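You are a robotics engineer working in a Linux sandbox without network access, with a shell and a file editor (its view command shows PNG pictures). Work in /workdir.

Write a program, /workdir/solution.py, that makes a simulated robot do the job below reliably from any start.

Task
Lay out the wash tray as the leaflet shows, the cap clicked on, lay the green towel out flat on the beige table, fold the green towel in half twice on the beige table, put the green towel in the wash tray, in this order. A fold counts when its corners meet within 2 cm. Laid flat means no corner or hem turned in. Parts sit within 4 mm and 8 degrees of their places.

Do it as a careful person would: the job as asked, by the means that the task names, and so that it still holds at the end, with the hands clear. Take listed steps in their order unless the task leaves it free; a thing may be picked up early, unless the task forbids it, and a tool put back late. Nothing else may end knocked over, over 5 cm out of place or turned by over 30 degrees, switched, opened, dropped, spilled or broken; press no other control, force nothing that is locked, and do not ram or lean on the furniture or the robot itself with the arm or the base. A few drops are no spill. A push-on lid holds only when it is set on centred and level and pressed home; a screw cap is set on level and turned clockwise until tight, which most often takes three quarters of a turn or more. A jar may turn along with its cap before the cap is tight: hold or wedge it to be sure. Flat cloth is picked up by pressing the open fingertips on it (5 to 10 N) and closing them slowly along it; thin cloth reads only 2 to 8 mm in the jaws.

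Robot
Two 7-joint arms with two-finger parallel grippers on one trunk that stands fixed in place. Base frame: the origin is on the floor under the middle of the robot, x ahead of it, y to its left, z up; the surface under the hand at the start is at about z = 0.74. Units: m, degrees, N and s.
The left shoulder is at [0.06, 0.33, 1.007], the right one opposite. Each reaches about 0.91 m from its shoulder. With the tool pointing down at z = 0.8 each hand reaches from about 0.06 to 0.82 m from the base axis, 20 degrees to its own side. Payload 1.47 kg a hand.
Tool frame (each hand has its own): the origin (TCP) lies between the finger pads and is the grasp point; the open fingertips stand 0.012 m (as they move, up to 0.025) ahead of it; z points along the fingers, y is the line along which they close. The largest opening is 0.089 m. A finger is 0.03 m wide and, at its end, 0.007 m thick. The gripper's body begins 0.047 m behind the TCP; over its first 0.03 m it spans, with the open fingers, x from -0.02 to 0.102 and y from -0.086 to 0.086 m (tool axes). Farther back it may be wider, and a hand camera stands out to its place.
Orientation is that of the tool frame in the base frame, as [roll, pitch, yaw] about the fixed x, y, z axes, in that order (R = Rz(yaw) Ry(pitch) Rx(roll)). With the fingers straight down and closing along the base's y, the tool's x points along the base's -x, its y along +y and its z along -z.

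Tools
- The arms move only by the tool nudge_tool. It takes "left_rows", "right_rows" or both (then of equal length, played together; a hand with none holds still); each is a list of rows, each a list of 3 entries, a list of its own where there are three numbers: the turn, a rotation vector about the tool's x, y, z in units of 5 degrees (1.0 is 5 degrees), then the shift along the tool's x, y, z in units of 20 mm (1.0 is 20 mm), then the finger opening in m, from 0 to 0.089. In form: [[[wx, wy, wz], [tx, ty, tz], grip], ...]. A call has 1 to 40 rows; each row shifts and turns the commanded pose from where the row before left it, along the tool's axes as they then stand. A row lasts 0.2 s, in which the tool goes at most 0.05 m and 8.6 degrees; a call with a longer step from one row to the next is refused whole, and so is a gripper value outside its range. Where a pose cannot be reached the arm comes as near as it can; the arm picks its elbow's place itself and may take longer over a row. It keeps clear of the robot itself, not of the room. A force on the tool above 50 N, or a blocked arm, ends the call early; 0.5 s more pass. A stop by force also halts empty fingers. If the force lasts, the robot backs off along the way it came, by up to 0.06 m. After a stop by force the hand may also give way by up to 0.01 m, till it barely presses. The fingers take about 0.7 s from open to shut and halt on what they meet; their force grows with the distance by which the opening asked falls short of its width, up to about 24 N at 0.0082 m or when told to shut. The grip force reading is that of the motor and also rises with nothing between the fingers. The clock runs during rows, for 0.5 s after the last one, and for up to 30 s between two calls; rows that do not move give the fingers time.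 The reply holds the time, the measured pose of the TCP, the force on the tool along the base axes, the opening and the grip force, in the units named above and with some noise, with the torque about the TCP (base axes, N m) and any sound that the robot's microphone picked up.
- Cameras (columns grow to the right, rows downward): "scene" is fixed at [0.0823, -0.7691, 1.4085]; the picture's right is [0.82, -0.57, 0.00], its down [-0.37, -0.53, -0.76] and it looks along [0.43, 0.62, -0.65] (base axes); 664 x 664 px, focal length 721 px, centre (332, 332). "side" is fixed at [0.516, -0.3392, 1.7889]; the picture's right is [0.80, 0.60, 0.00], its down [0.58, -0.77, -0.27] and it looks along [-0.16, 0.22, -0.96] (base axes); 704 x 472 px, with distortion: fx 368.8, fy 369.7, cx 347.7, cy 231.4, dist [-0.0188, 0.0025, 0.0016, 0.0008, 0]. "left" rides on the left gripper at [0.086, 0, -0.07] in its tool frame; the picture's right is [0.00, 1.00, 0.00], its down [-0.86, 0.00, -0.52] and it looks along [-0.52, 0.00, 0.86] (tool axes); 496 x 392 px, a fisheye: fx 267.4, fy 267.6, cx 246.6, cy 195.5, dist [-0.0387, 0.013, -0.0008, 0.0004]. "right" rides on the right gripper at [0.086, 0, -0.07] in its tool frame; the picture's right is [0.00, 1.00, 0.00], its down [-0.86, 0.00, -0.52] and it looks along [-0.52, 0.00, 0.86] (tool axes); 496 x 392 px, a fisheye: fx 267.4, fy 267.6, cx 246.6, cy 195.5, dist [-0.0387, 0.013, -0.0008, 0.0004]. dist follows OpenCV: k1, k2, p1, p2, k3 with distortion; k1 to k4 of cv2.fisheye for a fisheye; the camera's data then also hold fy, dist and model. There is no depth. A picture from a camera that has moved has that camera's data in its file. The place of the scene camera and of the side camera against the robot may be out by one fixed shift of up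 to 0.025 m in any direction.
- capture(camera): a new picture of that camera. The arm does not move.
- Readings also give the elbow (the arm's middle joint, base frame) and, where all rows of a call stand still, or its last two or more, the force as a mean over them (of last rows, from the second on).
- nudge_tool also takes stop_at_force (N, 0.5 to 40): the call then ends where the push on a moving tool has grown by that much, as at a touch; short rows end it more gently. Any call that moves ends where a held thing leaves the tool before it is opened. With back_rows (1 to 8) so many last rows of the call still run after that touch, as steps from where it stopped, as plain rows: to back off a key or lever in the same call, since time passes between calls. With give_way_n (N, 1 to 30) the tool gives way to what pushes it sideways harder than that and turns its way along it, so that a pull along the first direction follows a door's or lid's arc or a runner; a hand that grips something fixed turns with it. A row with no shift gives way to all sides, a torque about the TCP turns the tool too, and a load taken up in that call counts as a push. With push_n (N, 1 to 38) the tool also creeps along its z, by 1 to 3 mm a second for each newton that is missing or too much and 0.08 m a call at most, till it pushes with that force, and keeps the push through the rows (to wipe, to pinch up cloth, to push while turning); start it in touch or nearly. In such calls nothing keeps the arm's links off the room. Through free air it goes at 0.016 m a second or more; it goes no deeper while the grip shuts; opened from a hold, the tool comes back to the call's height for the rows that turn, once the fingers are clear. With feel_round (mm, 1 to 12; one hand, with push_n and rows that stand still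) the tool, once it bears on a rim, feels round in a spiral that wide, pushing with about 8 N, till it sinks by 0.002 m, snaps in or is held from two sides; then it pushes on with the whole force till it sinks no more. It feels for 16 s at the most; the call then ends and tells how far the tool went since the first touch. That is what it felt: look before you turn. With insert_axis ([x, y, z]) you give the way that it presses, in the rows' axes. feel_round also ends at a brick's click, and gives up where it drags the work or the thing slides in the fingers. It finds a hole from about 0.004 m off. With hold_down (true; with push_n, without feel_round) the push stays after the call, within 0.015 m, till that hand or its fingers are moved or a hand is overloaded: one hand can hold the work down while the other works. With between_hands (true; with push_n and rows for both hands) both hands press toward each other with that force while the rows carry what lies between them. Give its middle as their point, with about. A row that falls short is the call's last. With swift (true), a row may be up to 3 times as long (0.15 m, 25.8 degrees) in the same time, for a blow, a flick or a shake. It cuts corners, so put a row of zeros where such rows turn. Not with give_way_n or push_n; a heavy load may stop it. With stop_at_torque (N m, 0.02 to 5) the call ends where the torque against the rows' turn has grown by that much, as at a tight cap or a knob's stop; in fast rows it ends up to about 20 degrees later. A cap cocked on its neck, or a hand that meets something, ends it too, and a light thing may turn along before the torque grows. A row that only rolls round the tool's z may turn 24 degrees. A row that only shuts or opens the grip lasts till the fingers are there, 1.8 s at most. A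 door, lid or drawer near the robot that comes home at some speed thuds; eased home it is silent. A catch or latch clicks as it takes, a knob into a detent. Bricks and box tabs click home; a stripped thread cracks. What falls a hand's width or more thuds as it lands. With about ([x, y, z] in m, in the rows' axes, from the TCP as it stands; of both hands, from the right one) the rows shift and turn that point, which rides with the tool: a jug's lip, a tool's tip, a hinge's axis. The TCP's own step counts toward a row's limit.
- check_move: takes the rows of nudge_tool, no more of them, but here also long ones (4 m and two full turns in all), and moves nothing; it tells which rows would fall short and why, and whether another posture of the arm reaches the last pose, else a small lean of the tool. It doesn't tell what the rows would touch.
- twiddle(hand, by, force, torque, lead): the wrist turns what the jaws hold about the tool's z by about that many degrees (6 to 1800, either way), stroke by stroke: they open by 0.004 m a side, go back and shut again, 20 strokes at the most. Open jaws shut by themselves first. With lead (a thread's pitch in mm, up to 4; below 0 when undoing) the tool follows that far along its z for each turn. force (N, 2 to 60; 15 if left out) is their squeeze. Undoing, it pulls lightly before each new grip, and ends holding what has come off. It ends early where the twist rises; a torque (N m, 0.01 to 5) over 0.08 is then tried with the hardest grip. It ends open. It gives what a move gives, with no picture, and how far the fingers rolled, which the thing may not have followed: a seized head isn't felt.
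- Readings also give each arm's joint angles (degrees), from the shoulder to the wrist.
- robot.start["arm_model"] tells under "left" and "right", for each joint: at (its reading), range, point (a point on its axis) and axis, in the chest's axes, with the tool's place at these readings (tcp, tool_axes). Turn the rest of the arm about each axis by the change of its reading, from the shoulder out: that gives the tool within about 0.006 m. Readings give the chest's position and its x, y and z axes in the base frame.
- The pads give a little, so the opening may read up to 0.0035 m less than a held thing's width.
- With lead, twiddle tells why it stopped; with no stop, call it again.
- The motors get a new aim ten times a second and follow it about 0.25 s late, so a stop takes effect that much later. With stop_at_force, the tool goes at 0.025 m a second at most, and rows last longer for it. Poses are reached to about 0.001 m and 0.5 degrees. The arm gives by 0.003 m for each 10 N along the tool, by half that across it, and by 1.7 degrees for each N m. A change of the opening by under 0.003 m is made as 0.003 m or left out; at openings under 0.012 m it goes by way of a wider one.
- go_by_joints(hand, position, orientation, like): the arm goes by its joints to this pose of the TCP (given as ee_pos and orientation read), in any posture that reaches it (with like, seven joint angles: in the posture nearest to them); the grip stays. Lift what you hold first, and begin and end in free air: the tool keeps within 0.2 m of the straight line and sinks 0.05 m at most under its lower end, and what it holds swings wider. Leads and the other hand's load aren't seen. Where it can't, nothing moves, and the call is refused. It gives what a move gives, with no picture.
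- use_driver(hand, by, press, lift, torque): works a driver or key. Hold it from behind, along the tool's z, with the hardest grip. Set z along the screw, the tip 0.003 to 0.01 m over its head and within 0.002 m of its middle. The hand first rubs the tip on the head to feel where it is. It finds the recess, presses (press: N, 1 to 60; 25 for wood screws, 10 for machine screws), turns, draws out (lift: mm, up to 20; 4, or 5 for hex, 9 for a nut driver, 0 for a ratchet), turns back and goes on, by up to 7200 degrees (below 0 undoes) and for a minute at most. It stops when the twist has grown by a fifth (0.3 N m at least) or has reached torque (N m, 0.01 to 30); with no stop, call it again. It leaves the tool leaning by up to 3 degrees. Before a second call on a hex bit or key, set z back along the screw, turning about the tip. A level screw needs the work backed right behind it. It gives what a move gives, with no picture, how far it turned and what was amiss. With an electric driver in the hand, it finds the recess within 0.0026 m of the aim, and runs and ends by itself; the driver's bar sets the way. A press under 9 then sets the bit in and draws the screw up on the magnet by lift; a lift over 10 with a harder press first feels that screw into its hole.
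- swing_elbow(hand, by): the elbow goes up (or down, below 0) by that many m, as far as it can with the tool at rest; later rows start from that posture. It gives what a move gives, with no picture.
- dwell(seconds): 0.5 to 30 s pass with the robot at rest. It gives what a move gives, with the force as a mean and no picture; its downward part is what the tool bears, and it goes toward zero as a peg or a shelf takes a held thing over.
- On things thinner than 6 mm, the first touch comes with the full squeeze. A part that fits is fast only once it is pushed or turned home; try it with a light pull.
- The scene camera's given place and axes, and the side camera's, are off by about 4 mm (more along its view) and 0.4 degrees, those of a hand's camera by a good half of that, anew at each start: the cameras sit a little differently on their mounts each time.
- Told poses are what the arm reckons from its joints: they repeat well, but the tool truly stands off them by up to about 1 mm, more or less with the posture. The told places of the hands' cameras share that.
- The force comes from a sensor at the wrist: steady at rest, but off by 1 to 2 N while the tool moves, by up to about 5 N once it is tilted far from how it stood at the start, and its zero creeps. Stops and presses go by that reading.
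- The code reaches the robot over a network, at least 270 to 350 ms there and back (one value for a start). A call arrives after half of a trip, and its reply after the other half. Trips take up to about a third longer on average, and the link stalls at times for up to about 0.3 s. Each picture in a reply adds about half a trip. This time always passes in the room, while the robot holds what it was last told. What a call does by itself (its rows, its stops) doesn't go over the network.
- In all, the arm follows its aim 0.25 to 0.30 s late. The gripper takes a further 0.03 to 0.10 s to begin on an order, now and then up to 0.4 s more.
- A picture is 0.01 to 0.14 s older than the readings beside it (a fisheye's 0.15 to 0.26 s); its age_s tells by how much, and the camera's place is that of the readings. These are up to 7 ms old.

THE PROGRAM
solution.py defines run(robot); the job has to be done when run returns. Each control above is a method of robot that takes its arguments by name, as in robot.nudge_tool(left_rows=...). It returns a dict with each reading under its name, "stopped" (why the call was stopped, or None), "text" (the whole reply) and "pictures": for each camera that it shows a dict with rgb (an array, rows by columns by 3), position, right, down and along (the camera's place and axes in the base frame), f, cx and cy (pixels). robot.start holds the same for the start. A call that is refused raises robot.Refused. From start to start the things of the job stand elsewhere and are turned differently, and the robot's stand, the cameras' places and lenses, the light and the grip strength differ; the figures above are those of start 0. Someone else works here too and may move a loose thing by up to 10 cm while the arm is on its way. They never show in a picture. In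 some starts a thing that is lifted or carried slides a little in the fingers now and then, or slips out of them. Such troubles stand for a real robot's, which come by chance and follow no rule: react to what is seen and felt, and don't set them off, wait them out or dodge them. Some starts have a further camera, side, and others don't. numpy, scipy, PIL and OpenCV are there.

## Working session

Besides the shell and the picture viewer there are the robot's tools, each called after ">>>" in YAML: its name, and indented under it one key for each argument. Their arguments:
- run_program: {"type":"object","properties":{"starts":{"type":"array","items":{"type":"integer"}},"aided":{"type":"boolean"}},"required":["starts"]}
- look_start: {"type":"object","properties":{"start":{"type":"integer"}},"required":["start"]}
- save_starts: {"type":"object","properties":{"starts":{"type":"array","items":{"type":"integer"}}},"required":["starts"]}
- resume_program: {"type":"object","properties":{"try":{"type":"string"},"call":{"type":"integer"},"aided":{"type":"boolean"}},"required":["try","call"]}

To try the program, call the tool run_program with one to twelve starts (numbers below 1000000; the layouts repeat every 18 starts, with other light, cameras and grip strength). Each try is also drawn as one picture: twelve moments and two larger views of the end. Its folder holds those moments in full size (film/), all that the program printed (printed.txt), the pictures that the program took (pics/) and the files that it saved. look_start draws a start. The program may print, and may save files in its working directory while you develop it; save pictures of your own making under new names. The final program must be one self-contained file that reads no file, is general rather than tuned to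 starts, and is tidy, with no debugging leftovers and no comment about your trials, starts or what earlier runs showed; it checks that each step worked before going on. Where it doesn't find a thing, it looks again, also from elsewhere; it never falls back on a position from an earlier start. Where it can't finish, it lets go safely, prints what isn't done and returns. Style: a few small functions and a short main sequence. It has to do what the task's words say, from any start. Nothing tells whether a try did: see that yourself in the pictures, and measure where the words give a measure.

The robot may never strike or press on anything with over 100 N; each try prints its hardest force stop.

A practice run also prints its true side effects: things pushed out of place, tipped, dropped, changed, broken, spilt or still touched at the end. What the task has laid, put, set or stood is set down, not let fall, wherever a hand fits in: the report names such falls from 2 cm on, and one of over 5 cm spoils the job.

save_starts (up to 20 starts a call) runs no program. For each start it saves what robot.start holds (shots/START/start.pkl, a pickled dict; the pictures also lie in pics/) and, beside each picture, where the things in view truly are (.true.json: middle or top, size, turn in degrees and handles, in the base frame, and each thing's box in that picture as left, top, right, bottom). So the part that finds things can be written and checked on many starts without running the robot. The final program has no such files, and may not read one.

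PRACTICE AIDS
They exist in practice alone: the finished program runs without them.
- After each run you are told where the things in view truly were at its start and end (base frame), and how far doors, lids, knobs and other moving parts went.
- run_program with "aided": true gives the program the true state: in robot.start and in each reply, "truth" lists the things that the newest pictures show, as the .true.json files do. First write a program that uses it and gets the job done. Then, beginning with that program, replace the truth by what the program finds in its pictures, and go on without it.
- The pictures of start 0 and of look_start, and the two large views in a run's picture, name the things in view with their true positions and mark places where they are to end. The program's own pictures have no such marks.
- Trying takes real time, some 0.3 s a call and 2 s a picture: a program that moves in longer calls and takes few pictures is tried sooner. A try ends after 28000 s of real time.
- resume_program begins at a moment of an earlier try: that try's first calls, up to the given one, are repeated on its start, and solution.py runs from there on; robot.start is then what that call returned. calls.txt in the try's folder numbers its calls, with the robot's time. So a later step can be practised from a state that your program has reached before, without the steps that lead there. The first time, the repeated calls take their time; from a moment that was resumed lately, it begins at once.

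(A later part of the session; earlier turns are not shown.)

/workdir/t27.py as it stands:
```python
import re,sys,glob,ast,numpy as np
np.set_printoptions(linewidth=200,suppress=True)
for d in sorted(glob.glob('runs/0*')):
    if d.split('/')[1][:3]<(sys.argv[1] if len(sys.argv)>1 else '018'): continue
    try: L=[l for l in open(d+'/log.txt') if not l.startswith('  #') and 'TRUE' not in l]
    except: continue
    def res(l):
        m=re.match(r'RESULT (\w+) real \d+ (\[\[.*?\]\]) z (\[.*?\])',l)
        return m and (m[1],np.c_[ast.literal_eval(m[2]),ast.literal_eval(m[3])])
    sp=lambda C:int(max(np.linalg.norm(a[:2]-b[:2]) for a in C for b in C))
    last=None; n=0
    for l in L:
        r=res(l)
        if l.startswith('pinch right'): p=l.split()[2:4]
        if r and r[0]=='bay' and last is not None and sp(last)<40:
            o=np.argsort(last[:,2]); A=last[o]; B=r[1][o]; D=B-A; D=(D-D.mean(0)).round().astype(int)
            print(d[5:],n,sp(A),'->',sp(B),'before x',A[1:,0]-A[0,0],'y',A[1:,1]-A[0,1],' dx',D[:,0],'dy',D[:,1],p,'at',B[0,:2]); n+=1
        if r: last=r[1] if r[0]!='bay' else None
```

>>> run_program:
  starts: [84,85,86,87,88,89,90,91,92,93,94,95]
  aided: true

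```text
start 84: the program ran to its end; ended at 845 s after 383 calls; force stops 0; side effects: none; picture: runs/026_start84/film.png
truly, at the start (base frame, m): white soap dish middle [0.538, 0.004, 0.749], turned -165.0 degrees; pink soap middle [0.68, 0.042, 0.753], turned -38.0 degrees; orange hand scrubber middle [0.556, 0.261, 0.755], turned 130.0 degrees; yellow lotion bottle middle [0.675, 0.171, 0.793], turned 89.0 degrees; white push cap middle [0.758, 0.26, 0.751], turned 71.0 degrees; green towel middle [0.426, 0.104, 0.764], its own corners [[0.425, 0.089, 0.743], [0.364, 0.004, 0.754], [0.385, 0.215, 0.743], [0.53, 0.055, 0.747]], 25% lying open; beige table top [0.598, 0.282, 0.74], turned 90.0 degrees; wash tray top [0.401, -0.29, 0.746], turned 90.0 degrees; pink fridge bottle middle [0.495, 0.36, 0.815], turned 90.0 degrees; wash tray middle [0.445, -0.29, 0.754], turned -90.0 degrees; steel brush cup middle [0.4, 0.35, 0.77], turned -90.0 degrees; short bottle brush middle [0.322, 0.395, 0.806], turned -90.0 degrees; pink fridge bottle middle [0.59, 0.36, 0.815], turned 90.0 degrees; wash tray leaflet middle [0.758, -0.235, 0.873], turned -93.0 degrees; small yellow funnel middle [0.4, 0.44, 0.775], turned 90.0 degrees; pink fridge bottle middle [0.59, 0.45, 0.815], turned 90.0 degrees
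truly, at the end (base frame, m): white soap dish middle [0.551, -0.205, 0.769], turned -90.0 degrees; pink soap middle [0.552, -0.205, 0.777], turned -89.0 degrees; orange hand scrubber middle [0.553, -0.297, 0.773], turned -90.0 degrees; yellow lotion bottle middle [0.553, -0.38, 0.801], turned -90.0 degrees; white push cap middle [0.553, -0.38, 0.853], turned 165.0 degrees; green towel middle [0.397, -0.273, 0.76], its own corners [[0.336, -0.175, 0.761], [0.334, -0.188, 0.771], [0.331, -0.181, 0.749], [0.33, -0.18, 0.757]], 25% lying open; beige table top [0.598, 0.282, 0.74], turned 90.0 degrees; wash tray top [0.402, -0.291, 0.746], turned 90.0 degrees; pink fridge bottle middle [0.495, 0.36, 0.815], turned 90.0 degrees; short bottle brush middle [0.322, 0.395, 0.806], turned -90.0 degrees; steel brush cup middle [0.4, 0.35, 0.77], turned -90.0 degrees; small yellow funnel middle [0.4, 0.44, 0.775], turned 90.0 degrees; black funnel peg middle [0.345, 0.525, 0.795], turned -90.0 degrees; pink fridge bottle middle [0.59, 0.36, 0.815], turned 90.0 degrees; pink fridge bottle middle [0.59, 0.45, 0.815], turned 90.0 degrees; black funnel peg middle [0.345, 0.58, 0.795], turned -90.0 degrees

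start 85: the program ran to its end; ended at 938 s after 404 calls; force stops 0; side effects: none; picture: runs/026_start85/film.png
truly, at the start (base frame, m): white soap dish middle [0.419, -0.151, 0.749], turned -121.0 degrees; pink soap middle [0.588, 0.092, 0.753], turned 10.0 degrees; orange hand scrubber middle [0.679, 0.201, 0.755], turned -15.0 degrees; yellow lotion bottle middle [0.621, -0.044, 0.793], turned 78.0 degrees; white push cap middle [0.713, -0.026, 0.751], turned 136.0 degrees; green towel middle [0.362, 0.037, 0.764], its own corners [[0.355, 0.019, 0.743], [0.259, -0.024, 0.75], [0.39, 0.126, 0.743], [0.437, -0.068, 0.744]], 25% lying open; beige table top [0.547, 0.183, 0.74], turned 90.0 degrees; wash tray top [0.351, -0.39, 0.746], turned 90.0 degrees; pink fridge bottle middle [0.445, 0.26, 0.815], turned 90.0 degrees; pink fridge bottle middle [0.54, 0.26, 0.815], turned 90.0 degrees; pink fridge bottle middle [0.54, 0.35, 0.815], turned 90.0 degrees; wash tray middle [0.395, -0.39, 0.754], turned -90.0 degrees; steel brush cup middle [0.35, 0.25, 0.77], turned -90.0 degrees; short bottle brush middle [0.272, 0.295, 0.806], turned -90.0 degrees; small yellow funnel middle [0.445, 0.35, 0.775], turned 90.0 degrees; small yellow funnel middle [0.35, 0.34, 0.775], turned 90.0 degrees
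truly, at the end (base frame, m): white soap dish middle [0.501, -0.304, 0.769], turned -89.0 degrees; pink soap middle [0.502, -0.304, 0.777], turned -89.0 degrees; orange hand scrubber middle [0.503, -0.398, 0.773], turned 91.0 degrees; yellow lotion bottle middle [0.503, -0.48, 0.801], turned -88.0 degrees; white push cap middle [0.503, -0.48, 0.853], turned -133.0 degrees; green towel middle [0.351, -0.375, 0.76], its own corners [[0.284, -0.284, 0.761], [0.278, -0.296, 0.772], [0.279, -0.284, 0.749], [0.285, -0.288, 0.755]], 25% lying open; beige table top [0.547, 0.183, 0.74], turned 90.0 degrees; wash tray top [0.351, -0.39, 0.746], turned 90.0 degrees; pink fridge bottle middle [0.445, 0.26, 0.815], turned 90.0 degrees; black funnel peg middle [0.295, 0.425, 0.795], turned -90.0 degrees; pink fridge bottle middle [0.54, 0.35, 0.815], turned 90.0 degrees; black funnel peg middle [0.295, 0.48, 0.795], turned -90.0 degrees; small yellow funnel middle [0.35, 0.34, 0.775], turned 90.0 degrees; short bottle brush middle [0.272, 0.295, 0.806], turned -90.0 degrees; white bottle peg middle [0.295, 0.54, 0.803], turned -90.0 degrees; small yellow funnel middle [0.445, 0.35, 0.775], turned 90.0 degrees

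start 86: the program ran to its end; ended at 820 s after 371 calls; force stops 0; side effects: none; picture: runs/026_start86/film.png
truly, at the start (base frame, m): white soap dish middle [0.539, -0.11, 0.749], turned -116.0 degrees; pink soap middle [0.402, -0.113, 0.753], turned 111.0 degrees; orange hand scrubber middle [0.678, 0.038, 0.755], turned -28.0 degrees; yellow lotion bottle middle [0.557, 0.069, 0.793], turned -67.0 degrees; white push cap middle [0.756, 0.035, 0.751], turned 168.0 degrees; green towel middle [0.325, 0.017, 0.764], its own corners [[0.311, 0.0, 0.743], [0.271, -0.085, 0.749], [0.298, 0.132, 0.743], [0.43, -0.02, 0.748]], 24% lying open; beige table top [0.547, 0.183, 0.74], turned 90.0 degrees; wash tray top [0.351, -0.39, 0.746], turned 90.0 degrees; pink fridge bottle middle [0.445, 0.26, 0.815], turned 90.0 degrees; pink fridge bottle middle [0.54, 0.26, 0.815], turned 90.0 degrees; wash tray middle [0.395, -0.39, 0.754], turned -90.0 degrees; pink fridge bottle middle [0.54, 0.35, 0.815], turned 90.0 degrees; steel brush cup middle [0.35, 0.25, 0.77], turned -90.0 degrees; short bottle brush middle [0.272, 0.295, 0.806], turned -90.0 degrees; small yellow funnel middle [0.445, 0.35, 0.775], turned 90.0 degrees; wash tray leaflet middle [0.738, -0.337, 0.873], turned -91.0 degrees
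truly, at the end (base frame, m): white soap dish middle [0.503, -0.304, 0.769], turned -90.0 degrees; pink soap middle [0.503, -0.305, 0.777], turned 90.0 degrees; orange hand scrubber middle [0.503, -0.397, 0.773], turned 90.0 degrees; yellow lotion bottle middle [0.503, -0.48, 0.801], turned -87.0 degrees; white push cap middle [0.503, -0.48, 0.853], turned -59.0 degrees; green towel middle [0.347, -0.375, 0.761], its own corners [[0.277, -0.283, 0.751], [0.346, -0.288, 0.762], [0.275, -0.288, 0.756], [0.274, -0.308, 0.761]], 24% lying open; beige table top [0.547, 0.183, 0.74], turned 90.0 degrees; wash tray top [0.353, -0.39, 0.746], turned 90.0 degrees; pink fridge bottle middle [0.445, 0.26, 0.815], turned 90.0 degrees; black funnel peg middle [0.295, 0.425, 0.795], turned -90.0 degrees; pink fridge bottle middle [0.54, 0.35, 0.815], turned 90.0 degrees; black funnel peg middle [0.295, 0.48, 0.795], turned -90.0 degrees; small yellow funnel middle [0.35, 0.34, 0.775], turned 90.0 degrees; short bottle brush middle [0.272, 0.295, 0.806], turned -90.0 degrees; white bottle peg middle [0.295, 0.54, 0.803], turned -90.0 degrees; small yellow funnel middle [0.445, 0.35, 0.775], turned 90.0 degrees

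start 87: the program ran to its end; ended at 1098 s after 476 calls; force stops 0; side effects: none; picture: runs/026_start87/film.png
truly, at the start (base frame, m): white soap dish middle [0.586, -0.116, 0.749], turned 8.0 degrees; pink soap middle [0.569, 0.136, 0.753], turned -162.0 degrees; orange hand scrubber middle [0.577, 0.042, 0.755], turned -90.0 degrees; yellow lotion bottle middle [0.713, 0.164, 0.793], turned -31.0 degrees; white push cap middle [0.44, 0.228, 0.751], turned -151.0 degrees; green towel middle [0.313, 0.087, 0.764], its own corners [[0.318, 0.073, 0.743], [0.255, -0.011, 0.754], [0.29, 0.169, 0.743], [0.43, 0.042, 0.743]], 22% lying open; beige table top [0.547, 0.233, 0.74], turned 90.0 degrees; wash tray top [0.351, -0.34, 0.746], turned 90.0 degrees; pink fridge bottle middle [0.445, 0.31, 0.815], turned 90.0 degrees; pink fridge bottle middle [0.54, 0.31, 0.815], turned 90.0 degrees; steel brush cup middle [0.35, 0.3, 0.77], turned -90.0 degrees; pink fridge bottle middle [0.54, 0.4, 0.815], turned 90.0 degrees; short bottle brush middle [0.272, 0.345, 0.806], turned -90.0 degrees; small yellow funnel middle [0.35, 0.39, 0.775], turned 90.0 degrees; small yellow funnel middle [0.445, 0.4, 0.775], turned 90.0 degrees; wash tray middle [0.395, -0.34, 0.754], turned -90.0 degrees
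truly, at the end (base frame, m): white soap dish middle [0.504, -0.255, 0.769], turned 91.0 degrees; pink soap middle [0.506, -0.256, 0.777], turned -89.0 degrees; orange hand scrubber middle [0.507, -0.348, 0.773], turned 90.0 degrees; yellow lotion bottle middle [0.506, -0.43, 0.801], turned -86.0 degrees; white push cap middle [0.506, -0.43, 0.853], turned 32.0 degrees; green towel middle [0.352, -0.325, 0.76], its own corners [[0.286, -0.241, 0.773], [0.29, -0.23, 0.762], [0.287, -0.234, 0.756], [0.286, -0.233, 0.75]], 25% lying open; beige table top [0.547, 0.233, 0.74], turned 90.0 degrees; wash tray top [0.355, -0.34, 0.746], turned 90.0 degrees; pink fridge bottle middle [0.445, 0.31, 0.815], turned 90.0 degrees; pink fridge bottle middle [0.54, 0.4, 0.815], turned 90.0 degrees; black funnel peg middle [0.295, 0.475, 0.795], turned -90.0 degrees; short bottle brush middle [0.272, 0.345, 0.806], turned -90.0 degrees; small yellow funnel middle [0.35, 0.39, 0.775], turned 90.0 degrees; pink fridge bottle middle [0.54, 0.31, 0.815], turned 90.0 degrees; small yellow funnel middle [0.445, 0.4, 0.775], turned 90.0 degrees; steel brush cup middle [0.35, 0.3, 0.77], turned -90.0 degrees

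start 88: the program ran to its end; ended at 697 s after 309 calls; force stops 0; side effects: none; picture: runs/026_start88/film.png
truly, at the start (base frame, m): white soap dish middle [0.442, -0.108, 0.749], turned -32.0 degrees; pink soap middle [0.567, -0.047, 0.753], turned 43.0 degrees; orange hand scrubber middle [0.739, 0.038, 0.755], turned -80.0 degrees; yellow lotion bottle middle [0.502, 0.183, 0.793], turned 4.0 degrees; white push cap middle [0.67, 0.219, 0.751], turned -155.0 degrees; green towel middle [0.352, 0.04, 0.766], its own corners [[0.343, 0.029, 0.743], [0.275, -0.041, 0.75], [0.377, 0.127, 0.743], [0.444, -0.034, 0.743]], 23% lying open; beige table top [0.547, 0.183, 0.74], turned 90.0 degrees; wash tray top [0.351, -0.39, 0.746], turned 90.0 degrees; pink fridge bottle middle [0.445, 0.26, 0.815], turned 90.0 degrees; pink fridge bottle middle [0.54, 0.26, 0.815], turned 90.0 degrees; steel brush cup middle [0.35, 0.25, 0.77], turned -90.0 degrees; pink fridge bottle middle [0.54, 0.35, 0.815], turned 90.0 degrees; short bottle brush middle [0.272, 0.295, 0.806], turned -90.0 degrees; small yellow funnel middle [0.445, 0.35, 0.775], turned 90.0 degrees; small yellow funnel middle [0.35, 0.34, 0.775], turned 90.0 degrees; wash tray middle [0.395, -0.39, 0.754], turned -90.0 degrees
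truly, at the end (base frame, m): white soap dish middle [0.5, -0.306, 0.769], turned -90.0 degrees; pink soap middle [0.5, -0.305, 0.777], turned 90.0 degrees; orange hand scrubber middle [0.502, -0.398, 0.773], turned 90.0 degrees; yellow lotion bottle middle [0.501, -0.481, 0.801], turned -94.0 degrees; white push cap middle [0.501, -0.481, 0.853], turned -75.0 degrees; green towel middle [0.347, -0.375, 0.76], its own corners [[0.283, -0.287, 0.749], [0.28, -0.283, 0.755], [0.274, -0.282, 0.766], [0.287, -0.293, 0.775]], 25% lying open; beige table top [0.547, 0.183, 0.74], turned 90.0 degrees; wash tray top [0.351, -0.39, 0.746], turned 90.0 degrees; pink fridge bottle middle [0.445, 0.26, 0.815], turned 90.0 degrees; black funnel peg middle [0.295, 0.425, 0.795], turned -90.0 degrees; pink fridge bottle middle [0.54, 0.35, 0.815], turned 90.0 degrees; black funnel peg middle [0.295, 0.48, 0.795], turned -90.0 degrees; small yellow funnel middle [0.35, 0.34, 0.775], turned 90.0 degrees; short bottle brush middle [0.272, 0.295, 0.806], turned -90.0 degrees; white bottle peg middle [0.295, 0.54, 0.803], turned -90.0 degrees; small yellow funnel middle [0.445, 0.35, 0.775], turned 90.0 degrees

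start 89: the program ran to its end; ended at 1611 s after 650 calls; force stops 0; side effects: none; picture: runs/026_start89/film.png
truly, at the start (base frame, m): white soap dish middle [0.477, -0.015, 0.749], turned 143.0 degrees; pink soap middle [0.659, 0.322, 0.753], turned 48.0 degrees; orange hand scrubber middle [0.592, 0.107, 0.755], turned -120.0 degrees; yellow lotion bottle middle [0.744, 0.092, 0.793], turned -112.0 degrees; white push cap middle [0.56, 0.208, 0.751], turned -164.0 degrees; green towel middle [0.33, 0.128, 0.762], its own corners [[0.323, 0.107, 0.743], [0.254, 0.036, 0.751], [0.342, 0.224, 0.743], [0.435, 0.051, 0.744]], 26% lying open; beige table top [0.547, 0.282, 0.74], turned 90.0 degrees; wash tray top [0.351, -0.29, 0.746], turned 90.0 degrees; pink fridge bottle middle [0.445, 0.36, 0.815], turned 90.0 degrees; pink fridge bottle middle [0.54, 0.36, 0.815], turned 90.0 degrees; pink fridge bottle middle [0.54, 0.45, 0.815], turned 90.0 degrees; wash tray middle [0.395, -0.29, 0.754], turned -90.0 degrees; small yellow funnel middle [0.445, 0.45, 0.775], turned 90.0 degrees; steel brush cup middle [0.35, 0.35, 0.77], turned -90.0 degrees; small yellow funnel middle [0.35, 0.44, 0.775], turned 90.0 degrees; short bottle brush middle [0.272, 0.395, 0.806], turned -90.0 degrees
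truly, at the end (base frame, m): white soap dish middle [0.502, -0.204, 0.769], turned 90.0 degrees; pink soap middle [0.502, -0.206, 0.777], turned 90.0 degrees; orange hand scrubber middle [0.503, -0.298, 0.773], turned -90.0 degrees; yellow lotion bottle middle [0.502, -0.38, 0.801], turned -95.0 degrees; white push cap middle [0.502, -0.38, 0.853], turned -169.0 degrees; green towel middle [0.366, -0.026, 0.755], its own corners [[0.411, -0.119, 0.743], [0.281, 0.038, 0.743], [0.442, -0.066, 0.743], [0.404, -0.078, 0.761]], 31% lying open; beige table top [0.547, 0.282, 0.74], turned 90.0 degrees; wash tray top [0.352, -0.29, 0.746], turned 90.0 degrees; pink fridge bottle middle [0.445, 0.36, 0.815], turned 90.0 degrees; pink fridge bottle middle [0.54, 0.36, 0.815], turned 90.0 degrees; pink fridge bottle middle [0.54, 0.45, 0.815], turned 90.0 degrees; short bottle brush middle [0.272, 0.395, 0.806], turned -90.0 degrees; steel brush cup middle [0.35, 0.35, 0.77], turned -90.0 degrees; small yellow funnel middle [0.35, 0.44, 0.775], turned 90.0 degrees; black funnel peg middle [0.295, 0.525, 0.795], turned -90.0 degrees; small yellow funnel middle [0.445, 0.45, 0.775], turned 90.0 degrees

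start 90: the program ran to its end; ended at 835 s after 369 calls; force stops 0; side effects: none; picture: runs/026_start90/film.png
truly, at the start (base frame, m): white soap dish middle [0.528, -0.166, 0.749], turned -150.0 degrees; pink soap middle [0.727, 0.026, 0.753], turned -154.0 degrees; orange hand scrubber middle [0.603, -0.041, 0.755], turned -97.0 degrees; yellow lotion bottle middle [0.631, 0.252, 0.793], turned -22.0 degrees; white push cap middle [0.737, -0.072, 0.751], turned 62.0 degrees; green towel middle [0.339, 0.038, 0.766], its own corners [[0.343, 0.023, 0.743], [0.319, -0.077, 0.755], [0.277, 0.118, 0.743], [0.441, 0.013, 0.753]], 23% lying open; beige table top [0.547, 0.183, 0.74], turned 90.0 degrees; wash tray top [0.351, -0.39, 0.746], turned 90.0 degrees; wash tray leaflet middle [0.706, -0.331, 0.873], turned -89.0 degrees; pink fridge bottle middle [0.445, 0.26, 0.815], turned 90.0 degrees; pink fridge bottle middle [0.54, 0.26, 0.815], turned 90.0 degrees; wash tray middle [0.395, -0.39, 0.754], turned -90.0 degrees; pink fridge bottle middle [0.54, 0.35, 0.815], turned 90.0 degrees; steel brush cup middle [0.35, 0.25, 0.77], turned -90.0 degrees; short bottle brush middle [0.272, 0.295, 0.806], turned -90.0 degrees; small yellow funnel middle [0.445, 0.35, 0.775], turned 90.0 degrees
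truly, at the end (base frame, m): white soap dish middle [0.5, -0.303, 0.769], turned -90.0 degrees; pink soap middle [0.5, -0.302, 0.777], turned -90.0 degrees; orange hand scrubber middle [0.502, -0.397, 0.773], turned -90.0 degrees; yellow lotion bottle middle [0.502, -0.478, 0.801], turned -89.0 degrees; white push cap middle [0.502, -0.478, 0.853], turned 149.0 degrees; green towel middle [0.347, -0.37, 0.76], its own corners [[0.289, -0.276, 0.749], [0.279, -0.276, 0.759], [0.286, -0.272, 0.764], [0.285, -0.286, 0.772]], 25% lying open; beige table top [0.547, 0.183, 0.74], turned 90.0 degrees; wash tray top [0.351, -0.389, 0.746], turned 90.0 degrees; pink fridge bottle middle [0.445, 0.26, 0.815], turned 90.0 degrees; black funnel peg middle [0.295, 0.425, 0.795], turned -90.0 degrees; pink fridge bottle middle [0.54, 0.35, 0.815], turned 90.0 degrees; black funnel peg middle [0.295, 0.48, 0.795], turned -90.0 degrees; small yellow funnel middle [0.35, 0.34, 0.775], turned 90.0 degrees; short bottle brush middle [0.272, 0.295, 0.806], turned -90.0 degrees; white bottle peg middle [0.295, 0.54, 0.803], turned -90.0 degrees; small yellow funnel middle [0.445, 0.35, 0.775], turned 90.0 degrees

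start 91: the program ran to its end; ended at 774 s after 352 calls; force stops 0; side effects: none; picture: runs/026_start91/film.png
truly, at the start (base frame, m): white soap dish middle [0.642, 0.022, 0.749], turned 74.0 degrees; pink soap middle [0.459, -0.102, 0.753], turned 81.0 degrees; orange hand scrubber middle [0.56, 0.141, 0.755], turned -57.0 degrees; yellow lotion bottle middle [0.649, 0.251, 0.793], turned 127.0 degrees; white push cap middle [0.715, 0.157, 0.751], turned 91.0 degrees; green towel middle [0.351, 0.096, 0.763], its own corners [[0.359, 0.08, 0.743], [0.294, -0.009, 0.751], [0.319, 0.169, 0.762], [0.471, 0.053, 0.743]], 25% lying open; beige table top [0.548, 0.233, 0.74], turned 90.0 degrees; wash tray top [0.351, -0.34, 0.746], turned 90.0 degrees; pink fridge bottle middle [0.445, 0.31, 0.815], turned 90.0 degrees; pink fridge bottle middle [0.54, 0.31, 0.815], turned 90.0 degrees; steel brush cup middle [0.35, 0.3, 0.77], turned -90.0 degrees; pink fridge bottle middle [0.54, 0.4, 0.815], turned 90.0 degrees; wash tray middle [0.395, -0.34, 0.754], turned -90.0 degrees; short bottle brush middle [0.272, 0.345, 0.806], turned -90.0 degrees; small yellow funnel middle [0.445, 0.4, 0.775], turned 90.0 degrees; small yellow funnel middle [0.35, 0.39, 0.775], turned 90.0 degrees
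truly, at the end (base frame, m): white soap dish middle [0.5, -0.254, 0.769], turned 90.0 degrees; pink soap middle [0.5, -0.254, 0.777], turned 90.0 degrees; orange hand scrubber middle [0.503, -0.347, 0.773], turned -90.0 degrees; yellow lotion bottle middle [0.502, -0.429, 0.801], turned -91.0 degrees; white push cap middle [0.502, -0.429, 0.853], turned 93.0 degrees; green towel middle [0.35, -0.33, 0.76], its own corners [[0.282, -0.227, 0.749], [0.282, -0.258, 0.755], [0.28, -0.239, 0.755], [0.281, -0.245, 0.771]], 26% lying open; beige table top [0.548, 0.233, 0.74], turned 90.0 degrees; wash tray top [0.351, -0.34, 0.746], turned 90.0 degrees; pink fridge bottle middle [0.445, 0.31, 0.815], turned 90.0 degrees; pink fridge bottle middle [0.54, 0.4, 0.815], turned 90.0 degrees; black funnel peg middle [0.295, 0.475, 0.795], turned -90.0 degrees; short bottle brush middle [0.272, 0.345, 0.806], turned -90.0 degrees; small yellow funnel middle [0.35, 0.39, 0.775], turned 90.0 degrees; pink fridge bottle middle [0.54, 0.31, 0.815], turned 90.0 degrees; small yellow funnel middle [0.445, 0.4, 0.775], turned 90.0 degrees; steel brush cup middle [0.35, 0.3, 0.77], turned -90.0 degrees

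start 92: the program ran to its end; ended at 1477 s after 600 calls; force stops 0; side effects: none; picture: runs/026_start92/film.png
truly, at the start (base frame, m): white soap dish middle [0.517, -0.094, 0.749], turned 129.0 degrees; pink soap middle [0.63, -0.05, 0.753], turned -67.0 degrees; orange hand scrubber middle [0.719, 0.065, 0.755], turned -66.0 degrees; yellow lotion bottle middle [0.665, 0.193, 0.793], turned -108.0 degrees; white push cap middle [0.628, -0.159, 0.751], turned -112.0 degrees; green towel middle [0.395, 0.036, 0.763], its own corners [[0.404, 0.023, 0.743], [0.356, -0.074, 0.751], [0.348, 0.12, 0.743], [0.509, -0.004, 0.744]], 24% lying open; beige table top [0.547, 0.183, 0.74], turned 90.0 degrees; wash tray top [0.351, -0.39, 0.746], turned 90.0 degrees; pink fridge bottle middle [0.445, 0.26, 0.815], turned 90.0 degrees; pink fridge bottle middle [0.54, 0.26, 0.815], turned 90.0 degrees; steel brush cup middle [0.35, 0.25, 0.77], turned -90.0 degrees; pink fridge bottle middle [0.54, 0.35, 0.815], turned 90.0 degrees; short bottle brush middle [0.272, 0.295, 0.806], turned -90.0 degrees; small yellow funnel middle [0.445, 0.35, 0.775], turned 90.0 degrees; small yellow funnel middle [0.35, 0.34, 0.775], turned 90.0 degrees; wash tray middle [0.395, -0.39, 0.754], turned -90.0 degrees
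truly, at the end (base frame, m): white soap dish middle [0.5, -0.304, 0.769], turned 90.0 degrees; pink soap middle [0.5, -0.305, 0.777], turned -90.0 degrees; orange hand scrubber middle [0.503, -0.396, 0.773], turned 90.0 degrees; yellow lotion bottle middle [0.502, -0.478, 0.801], turned -91.0 degrees; white push cap middle [0.502, -0.478, 0.853], turned -21.0 degrees; green towel middle [0.345, -0.373, 0.76], its own corners [[0.282, -0.281, 0.755], [0.281, -0.282, 0.749], [0.28, -0.29, 0.767], [0.285, -0.275, 0.763]], 25% lying open; beige table top [0.547, 0.183, 0.74], turned 90.0 degrees; wash tray top [0.352, -0.39, 0.746], turned 90.0 degrees; pink fridge bottle middle [0.445, 0.26, 0.815], turned 90.0 degrees; black funnel peg middle [0.295, 0.425, 0.795], turned -90.0 degrees; pink fridge bottle middle [0.54, 0.35, 0.815], turned 90.0 degrees; black funnel peg middle [0.295, 0.48, 0.795], turned -90.0 degrees; small yellow funnel middle [0.35, 0.34, 0.775], turned 90.0 degrees; short bottle brush middle [0.272, 0.295, 0.806], turned -90.0 degrees; white bottle peg middle [0.295, 0.54, 0.803], turned -90.0 degrees; small yellow funnel middle [0.445, 0.35, 0.775], turned 90.0 degrees

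start 93: the program ran to its end; ended at 1513 s after 600 calls; force stops 0; side effects: none; picture: runs/026_start93/film.png
truly, at the start (base frame, m): white soap dish middle [0.62, -0.194, 0.749], turned -97.0 degrees; pink soap middle [0.65, -0.037, 0.753], turned 96.0 degrees; orange hand scrubber middle [0.65, 0.084, 0.755], turned 80.0 degrees; yellow lotion bottle middle [0.758, 0.059, 0.793], turned 175.0 degrees; white push cap middle [0.547, -0.138, 0.751], turned -34.0 degrees; green towel middle [0.368, 0.038, 0.763], its own corners [[0.359, 0.021, 0.743], [0.316, -0.07, 0.749], [0.361, 0.155, 0.746], [0.468, -0.001, 0.743]], 25% lying open; beige table top [0.547, 0.183, 0.74], turned 90.0 degrees; wash tray top [0.351, -0.39, 0.746], turned 90.0 degrees; pink fridge bottle middle [0.445, 0.26, 0.815], turned 90.0 degrees; pink fridge bottle middle [0.54, 0.26, 0.815], turned 90.0 degrees; pink fridge bottle middle [0.54, 0.35, 0.815], turned 90.0 degrees; steel brush cup middle [0.35, 0.25, 0.77], turned -90.0 degrees; short bottle brush middle [0.272, 0.295, 0.806], turned -90.0 degrees; small yellow funnel middle [0.445, 0.35, 0.775], turned 90.0 degrees; small yellow funnel middle [0.35, 0.34, 0.775], turned 90.0 degrees; wash tray middle [0.395, -0.39, 0.754], turned -90.0 degrees
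truly, at the end (base frame, m): white soap dish middle [0.501, -0.304, 0.769], turned -90.0 degrees; pink soap middle [0.502, -0.305, 0.777], turned 91.0 degrees; orange hand scrubber middle [0.503, -0.399, 0.773], turned 90.0 degrees; yellow lotion bottle middle [0.502, -0.48, 0.801], turned -93.0 degrees; white push cap middle [0.502, -0.48, 0.853], turned 2.0 degrees; green towel middle [0.362, -0.018, 0.75], its own corners [[0.438, 0.08, 0.743], [0.385, 0.205, 0.744], [0.428, -0.15, 0.746], [0.373, -0.21, 0.747]], 45% lying open; beige table top [0.547, 0.183, 0.74], turned 90.0 degrees; wash tray top [0.351, -0.39, 0.746], turned 90.0 degrees; pink fridge bottle middle [0.445, 0.26, 0.815], turned 90.0 degrees; black funnel peg middle [0.295, 0.425, 0.795], turned -90.0 degrees; pink fridge bottle middle [0.54, 0.35, 0.815], turned 90.0 degrees; black funnel peg middle [0.295, 0.48, 0.795], turned -90.0 degrees; small yellow funnel middle [0.35, 0.34, 0.775], turned 90.0 degrees; short bottle brush middle [0.272, 0.295, 0.806], turned -90.0 degrees; white bottle peg middle [0.295, 0.54, 0.803], turned -90.0 degrees; small yellow funnel middle [0.445, 0.35, 0.775], turned 90.0 degrees

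start 94: the program ran to its end; ended at 1233 s after 520 calls; force stops 0; side effects: none; picture: runs/026_start94/film.png
truly, at the start (base frame, m): white soap dish middle [0.57, -0.219, 0.749], turned 161.0 degrees; pink soap middle [0.862, -0.022, 0.753], turned -93.0 degrees; orange hand scrubber middle [0.654, 0.01, 0.755], turned -104.0 degrees; yellow lotion bottle middle [0.757, 0.058, 0.793], turned 47.0 degrees; white push cap middle [0.711, -0.078, 0.751], turned -62.0 degrees; green towel middle [0.445, -0.024, 0.761], its own corners [[0.448, -0.047, 0.743], [0.383, -0.134, 0.751], [0.428, 0.036, 0.743], [0.564, -0.083, 0.749]], 27% lying open; beige table top [0.647, 0.133, 0.74], turned 90.0 degrees; wash tray top [0.451, -0.44, 0.746], turned 90.0 degrees; pink fridge bottle middle [0.545, 0.21, 0.815], turned 90.0 degrees; steel brush cup middle [0.45, 0.2, 0.77], turned -90.0 degrees; short bottle brush middle [0.372, 0.245, 0.806], turned -90.0 degrees; pink fridge bottle middle [0.64, 0.21, 0.815], turned 90.0 degrees; wash tray middle [0.495, -0.44, 0.754], turned -90.0 degrees; small yellow funnel middle [0.45, 0.29, 0.775], turned 90.0 degrees; pink fridge bottle middle [0.64, 0.3, 0.815], turned 90.0 degrees; small yellow funnel middle [0.545, 0.3, 0.775], turned 90.0 degrees
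truly, at the end (base frame, m): white soap dish middle [0.6, -0.358, 0.769], turned 90.0 degrees; pink soap middle [0.6, -0.356, 0.777], turned -89.0 degrees; orange hand scrubber middle [0.603, -0.45, 0.773], turned -90.0 degrees; yellow lotion bottle middle [0.602, -0.532, 0.801], turned -88.0 degrees; white push cap middle [0.602, -0.532, 0.853], turned -29.0 degrees; green towel middle [0.444, -0.426, 0.76], its own corners [[0.379, -0.333, 0.749], [0.377, -0.334, 0.759], [0.383, -0.328, 0.76], [0.378, -0.342, 0.774]], 24% lying open; beige table top [0.647, 0.133, 0.74], turned 90.0 degrees; wash tray top [0.451, -0.442, 0.746], turned 90.0 degrees; black funnel peg middle [0.395, 0.375, 0.795], turned -90.0 degrees; black funnel peg middle [0.395, 0.43, 0.795], turned -90.0 degrees; white bottle peg middle [0.395, 0.49, 0.803], turned -90.0 degrees; white bottle peg middle [0.395, 0.555, 0.803], turned -90.0 degrees; short bottle brush middle [0.372, 0.245, 0.806], turned -90.0 degrees; peg strip middle [0.395, 0.5, 0.75], turned -90.0 degrees; small yellow funnel middle [0.45, 0.29, 0.775], turned 90.0 degrees; pink fridge bottle middle [0.545, 0.21, 0.815], turned 88.0 degrees

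start 95: the program ran to its end; ended at 886 s after 382 calls; force stops 0; side effects: none; picture: runs/026_start95/film.png
truly, at the start (base frame, m): white soap dish middle [0.514, -0.004, 0.749], turned 155.0 degrees; pink soap middle [0.809, 0.14, 0.753], turned -98.0 degrees; orange hand scrubber middle [0.633, -0.015, 0.755], turned -154.0 degrees; yellow lotion bottle middle [0.67, 0.114, 0.793], turned 104.0 degrees; white push cap middle [0.659, 0.302, 0.751], turned 119.0 degrees; green towel middle [0.511, 0.214, 0.764], its own corners [[0.502, 0.199, 0.743], [0.429, 0.133, 0.751], [0.525, 0.322, 0.743], [0.598, 0.139, 0.747]], 24% lying open; beige table top [0.647, 0.333, 0.74], turned 90.0 degrees; wash tray top [0.451, -0.24, 0.746], turned 90.0 degrees; wash tray middle [0.495, -0.24, 0.754], turned -90.0 degrees; pink fridge bottle middle [0.545, 0.41, 0.815], turned 90.0 degrees; steel brush cup middle [0.45, 0.4, 0.77], turned -90.0 degrees; short bottle brush middle [0.372, 0.445, 0.806], turned -90.0 degrees; pink fridge bottle middle [0.64, 0.41, 0.815], turned 90.0 degrees; small yellow funnel middle [0.45, 0.49, 0.775], turned 90.0 degrees; small yellow funnel middle [0.545, 0.5, 0.775], turned 90.0 degrees; pink fridge bottle middle [0.64, 0.5, 0.815], turned 90.0 degrees
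truly, at the end (base frame, m): white soap dish middle [0.602, -0.155, 0.769], turned 91.0 degrees; pink soap middle [0.602, -0.157, 0.777], turned -89.0 degrees; orange hand scrubber middle [0.604, -0.248, 0.773], turned -89.0 degrees; yellow lotion bottle middle [0.604, -0.33, 0.801], turned -86.0 degrees; white push cap middle [0.604, -0.33, 0.853], turned -133.0 degrees; green towel middle [0.452, -0.228, 0.759], its own corners [[0.394, -0.132, 0.761], [0.381, -0.145, 0.768], [0.384, -0.135, 0.749], [0.384, -0.137, 0.759]], 26% lying open; beige table top [0.647, 0.333, 0.74], turned 90.0 degrees; wash tray top [0.453, -0.241, 0.746], turned 91.0 degrees; short bottle brush middle [0.372, 0.445, 0.806], turned -90.0 degrees; pink fridge bottle middle [0.545, 0.41, 0.815], turned 90.0 degrees; steel brush cup middle [0.45, 0.402, 0.77], turned -91.0 degrees; small yellow funnel middle [0.45, 0.49, 0.775], turned 90.0 degrees; black funnel peg middle [0.395, 0.575, 0.795], turned -90.0 degrees; pink fridge bottle middle [0.64, 0.41, 0.815], turned 90.0 degrees; black funnel peg middle [0.395, 0.63, 0.795], turned -90.0 degrees; small yellow funnel middle [0.545, 0.5, 0.775], turned 90.0 degrees
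```

```bash
cd /workdir; cp -r src src_026; python3 t26.py 026; python3 t27.py 026; grep -H drift runs/026*/log.txt | sed 's/runs.026_//; s/.log.txt//; s/array//' | cut -c1-100
```

```text
l 026_start87 c 0 th 6.4 grip [37 18] tail [1 19 6] bot [3 -1] [0 -2] arc [1 19 22] w [-33, -33, -33] end [-33 17 27] ERR [11 0]
l 026_start94 c 0 th 5.7 grip [36 15] tail [0 17 5] bot [3 0] [1 0] arc [2 17 22] w [-30, -30, -30] end [-30 17 23] ERR [11 -5]
l 026_start94 c 0 th 7.2 grip [39 22] tail [2 20 7] bot [2 2] [-5 -1] arc [1 20 23] w [-45, -45, -45] end [-45 13 23] ERR [1 -5]
l 026_start85 c 5 th 6.8 grip [40 17] tail [2 11 15] bot [6 3] [4 2] arc [2 10 32] w [-37, -37, -37] end [-37 16 10] ERR [6 -8]
l 026_start93 c 6 th 4.8 grip [38 21] tail [0 21 7] bot [5 1] [3 0] arc [2 19 24] w [-38, -38, -38] end [-38 16 16] ERR [8 -2]
l 026_start91 c 7 th 5.9 grip [40 23] tail [2 16 8] bot [4 4] [3 3] arc [3 14 23] w [-35, -35, -35] end [-35 14 22] ERR [6 -9]
l 026_start87 c27 th 4.4 grip [40 26] tail [0 12 6] bot [5 2] [3 1] arc [1 12 20] w [-31, -31, -31] end [-31 9 27] ERR [14 -10]
l 026_start84 c30 th 4.8 grip [36 41] tail [7 32 3] bot [8 5] [3 3] arc [4 34 20] w [-50, -50, -50] end [-50 29 14] ERR [-1 0]
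l 026_start86 c30 th 4.3 grip [38 37] tail [19 28 3] bot [2 3] [-2 2] arc [21 28 14] w [20, 20, 22] end [22 22 31] ERR [72 -9]
l 026_start88 c30 th 4.7 grip [38 41] tail [8 28 3] bot [11 6] [6 3] arc [16 22 14] w [7, -6, -28] end [-55 27 10] ERR [-4 2]
l 026_start89 c30 th 5.1 grip [35 34] tail [13 26 9] bot [5 1] [5 1] arc [10 30 25] w [-34, -34, -34] end [-34 32 21] ERR [8 -2]
l 026_start90 c30 th 5.6 grip [38 39] tail [4 27 12] bot [5 3] [1 3] arc [4 28 27] w [-3, -57, -57] end [-57 27 13] ERR [-13 -7]
l 026_start92 c30 th 4.4 grip [41 39] tail [16 28 3] bot [6 4] [2 3] arc [18 28 15] w [14, 2, -20] end [-62 24 9] ERR [-13 -6]
l 026_start92 c30 th 6.0 grip [38 39] tail [-3 23 11] bot [9 4] [5 4] arc [-2 23 26] w [-45, -45, -45] end [-45 30 9] ERR [3 -5]
l 026_start95 c30 th 6.3 grip [38 36] tail [6 31 15] bot [8 4] [4 3] arc [7 31 28] w [-40, -40, -40] end [-40 31 19] ERR [3 -2]
r 026_start84 c 0 th 6.9 grip [39 -21] tail [1 -20 8] bot [-1 0] [-3 0] arc [1 -20 23] w [-43, -43, -43] end [-43 -21 21] ERR [1 11]
r 026_start85 c 0 th 4.7 grip [36 -23] tail [-2 -20 6] bot [-1 2] [-1 2] arc [0 -20 22] w [-38, -38, -38] end [-38 -16 22] ERR [7 11]
r 026_start86 c 0 th 4.1 grip [38 -24] tail [-1 -19 5] bot [4 -4] [2 -4] arc [0 -19 20] w [-37, -37, -37] end [-37 -23 14] ERR [0 6]
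r 026_start87 c 0 th 4.0 grip [36 -19] tail [-1 -14 27] bot [0 0] [-5 2] arc [-2 -14 43] w [-29, -29, -29] end [-29 -23 11] ERR [18 6]
r 026_start87 c 0 th 5.2 grip [37 -24] tail [0 -21 11] bot [3 -1] [3 -1] arc [0 -21 26] w [-41, -41, -41] end [-41 -20 15] ERR [-1 13]
r 026_start88 c 0 th 7.5 grip [39 -20] tail [-3 -13 17] bot [-1 -2] [-1 -3] arc [-2 -13 29] w [-47, -45, -45] end [-45 -15 3] ERR [-10 18]
r 026_start89 c 0 th 4.8 grip [39 -20] tail [-2 -18 5] bot [3 1] [2 0] arc [0 -18 21] w [-40, -40, -40] end [-40 -19 19] ERR [-2 11]
r 026_start90 c 0 th 4.3 grip [39 -24] tail [0 -12 23] bot [2 -2] [1 -1] arc [0 -11 39] w [-41, -41, -41] end [-41 -21 9] ERR [1 6]
r 026_start91 c 0 th 6.3 grip [40 -24] tail [0 -21 9] bot [2 -2] [2 -2] arc [1 -21 22] w [-44, -44, -44] end [-44 -16 17] ERR [-4 12]
r 026_start92 c 0 th 4.4 grip [37 -23] tail [0 -14 24] bot [-1 -1] [-3 0] arc [-1 -14 40] w [-38, -38, -38] end [-38 -20 9] ERR [4 8]
r 026_start92 c 0 th 5.3 grip [40 -22] tail [0 -21 7] bot [1 -1] [1 -1] arc [1 -21 22] w [-40, -40, -40] end [-40 -21 21] ERR [2 9]
r 026_start93 c 0 th 4.8 grip [39 -19] tail [-1 -18 5] bot [2 1] [2 1] arc [1 -18 21] w [-38, -38, -38] end [-38 -17 12] ERR [3 15]
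r 026_start94 c 0 th 4.9 grip [41 -20] tail [-1 -17 5] bot [2 -1] [2 0] arc [0 -18 22] w [-38, -38, -38] end [-38 -19 19] ERR [2 9]
r 026_start94 c 0 th 6.8 grip [38 -20] tail [-1 -17 6] bot [5 -2] [5 -2] arc [-1 -17 21] w [-39, -39, -39] end [-39 -22 15] ERR [3 4]
r 026_start95 c 0 th 4.9 grip [39 -23] tail [0 -19 4] bot [-2 0] [-6 3] arc [1 -19 20] w [-38, -38, -38] end [-38 -15 22] ERR [7 8]
026_start84 0 13 -> 13 before x [-1  2  2] y [ 1  8 -5]  dx [-1 -1  2  0] dy [ 1  1 -1 -1] ['0.08600000000000001', '0.0184'] at [-116  109]
026_start85 0 11 -> 13 before x [ 5  2 -2] y [ -6   1 -10]  dx [-1  0  2  0] dy [ 0  2 -1 -2] ['0.08600000000000001', '0.0184'] at [-117  106]
026_start87 0 10 -> 11 before x [1 4 4] y [ 0  7 -3]  dx [ 1  1  1 -3] dy [ 2  2 -2 -2] ['0.08600000000000001', '0.0164'] at [-115  107]
026_start88 0 18 -> 17 before x [ -4 -12   5] y [ 3  3 -4]  dx [-1  0  2 -2] dy [ 0  1  2 -2] ['0.08600000000000001', '0.0177'] at [-112  102]
026_start89 0 13 -> 15 before x [4 7 9] y [-1 12  0]  dx [0 0 1 0] dy [ 3  3 -1 -4] ['0.08600000000000001', '0.0163'] at [-125  102]
026_start90 0 17 -> 14 before x [-12 -10  -8] y [ -7  -1 -15]  dx [-3 -1  4  1] dy [-4  3  1  1] ['0.08600000000000001', '0.0183'] at [-106  111]
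026_start91 0 20 -> 31 before x [4 3 6] y [-8 12  2]  dx [ 4  0 -1 -3] dy [17 -6 -7 -3] ['0.08600000000000001', '0.0185'] at [-113  112]
026_start92 0 22 -> 19 before x [-13  -6 -14] y [ -4   6 -15]  dx [-2  1  2  0] dy [-2  2 -2  2] ['0.08600000000000001', '0.0189'] at [-106  110]
026_start92 1 17 -> 15 before x [ 2  1 -3] y [ -4   7 -10]  dx [-1 -2  2  1] dy [-2  3 -2  0] ['0.08600000000000001', '0.0189'] at [-115  106]
026_start93 0 12 -> 13 before x [ 8 10  4] y [-1  5 -6]  dx [ 0 -1  2 -1] dy [ 2  1 -2 -1] ['0.08600000000000001', '0.0184'] at [-114  109]
026_start94 0 12 -> 13 before x [ 4 11  9] y [-6  1 -8]  dx [ 1  1  2 -4] dy [ 0  2  0 -2] ['0.08600000000000001', '0.0179'] at [-121  108]
026_start94 1 17 -> 14 before x [-5 -2 -7] y [ -5   2 -15]  dx [-4 -1  2  2] dy [-3  1  0  3] ['0.08600000000000001', '0.0186'] at [-117  109]
026_start95 0 18 -> 18 before x [ 0 11 -1] y [ -2   2 -12]  dx [ 1  1  0 -1] dy [-1 -1  0  1] ['0.08600000000000001', '0.0185'] at [-113  105]
start84:drift left [-0.1299  0.5722] [([0.0075, 0.0024])]
start84:drift right [-0.11    0.1816] [([0.0014, 0.0003])]
start85:drift left [-0.1031  0.5877] [([0.0072, 0.0014])]
start85:drift right [-0.12    0.1869] [([-0.0004,  0.0031])]
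start86:drift left [-0.1063  0.5787] [([ 0.0074, -0.0011])]
start86:drift right [-0.1028  0.18  ] [([-0.0006, -0.002 ])]
start87:drift left [-0.1     0.5811] [([0.0045, 0.0001])]
start87:drift right [-0.0958  0.1765] [([-0.0031, -0.0013])]
start87:drift left [-0.1222  0.5762] [([ 0.0014, -0.0017])]
start87:drift right [-0.1266  0.1758] [([ 0.0006, -0.0022])]
start88:drift left [-0.0943  0.5674] [([0.0123, 0.0066])]
start88:drift right [-0.088   0.1835] [([-0.0026, -0.0016])]
start89:drift left [-0.12    0.5803] [([ 0.0043, -0.0013])]
start89:drift right [-0.12    0.1771] [([-0.0012,  0.0009])]
start90:drift left [-0.1085  0.5756] [([0.0057, 0.0002])]
start90:drift right [-0.1016  0.177 ] [([ 0.0036, -0.004 ])]
start91:drift left [-0.0949  0.571 ] [([0.0021, 0.0017])]
start91:drift right [-0.1146  0.1785] [([ 0.0003, -0.0012])]
start92:drift left [-0.0995  0.581 ] [([0.0095, 0.002 ])]
start92:drift right [-0.1057  0.1855] [([-0.0022,  0.001 ])]
start92:drift left [-0.1174  0.5662] [([0.011 , 0.0005])]
start92:drift right [-0.1006  0.1766] [([ 0.0018, -0.0016])]
start93:drift left [-0.1188  0.5757] [([ 0.0053, -0.0015])]
start93:drift right [-0.1207  0.1724] [([ 0.0027, -0.0004])]
start94:drift left [-0.1439  0.5806] [([ 0.0003, -0.0041])]
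start94:drift right [-0.1466  0.178 ] [([ 0.0006, -0.0011])]
start94:drift left [-0.1364  0.5753] [([ 0.0016, -0.0013])]
start94:drift right [-0.1282  0.176 ] [([ 0.0054, -0.0037])]
start95:drift left [-0.1305  0.5893] [([0.0071, 0.0021])]
start95:drift right [-0.1321  0.1947] [([-0.002 ,  0.0003])]
```

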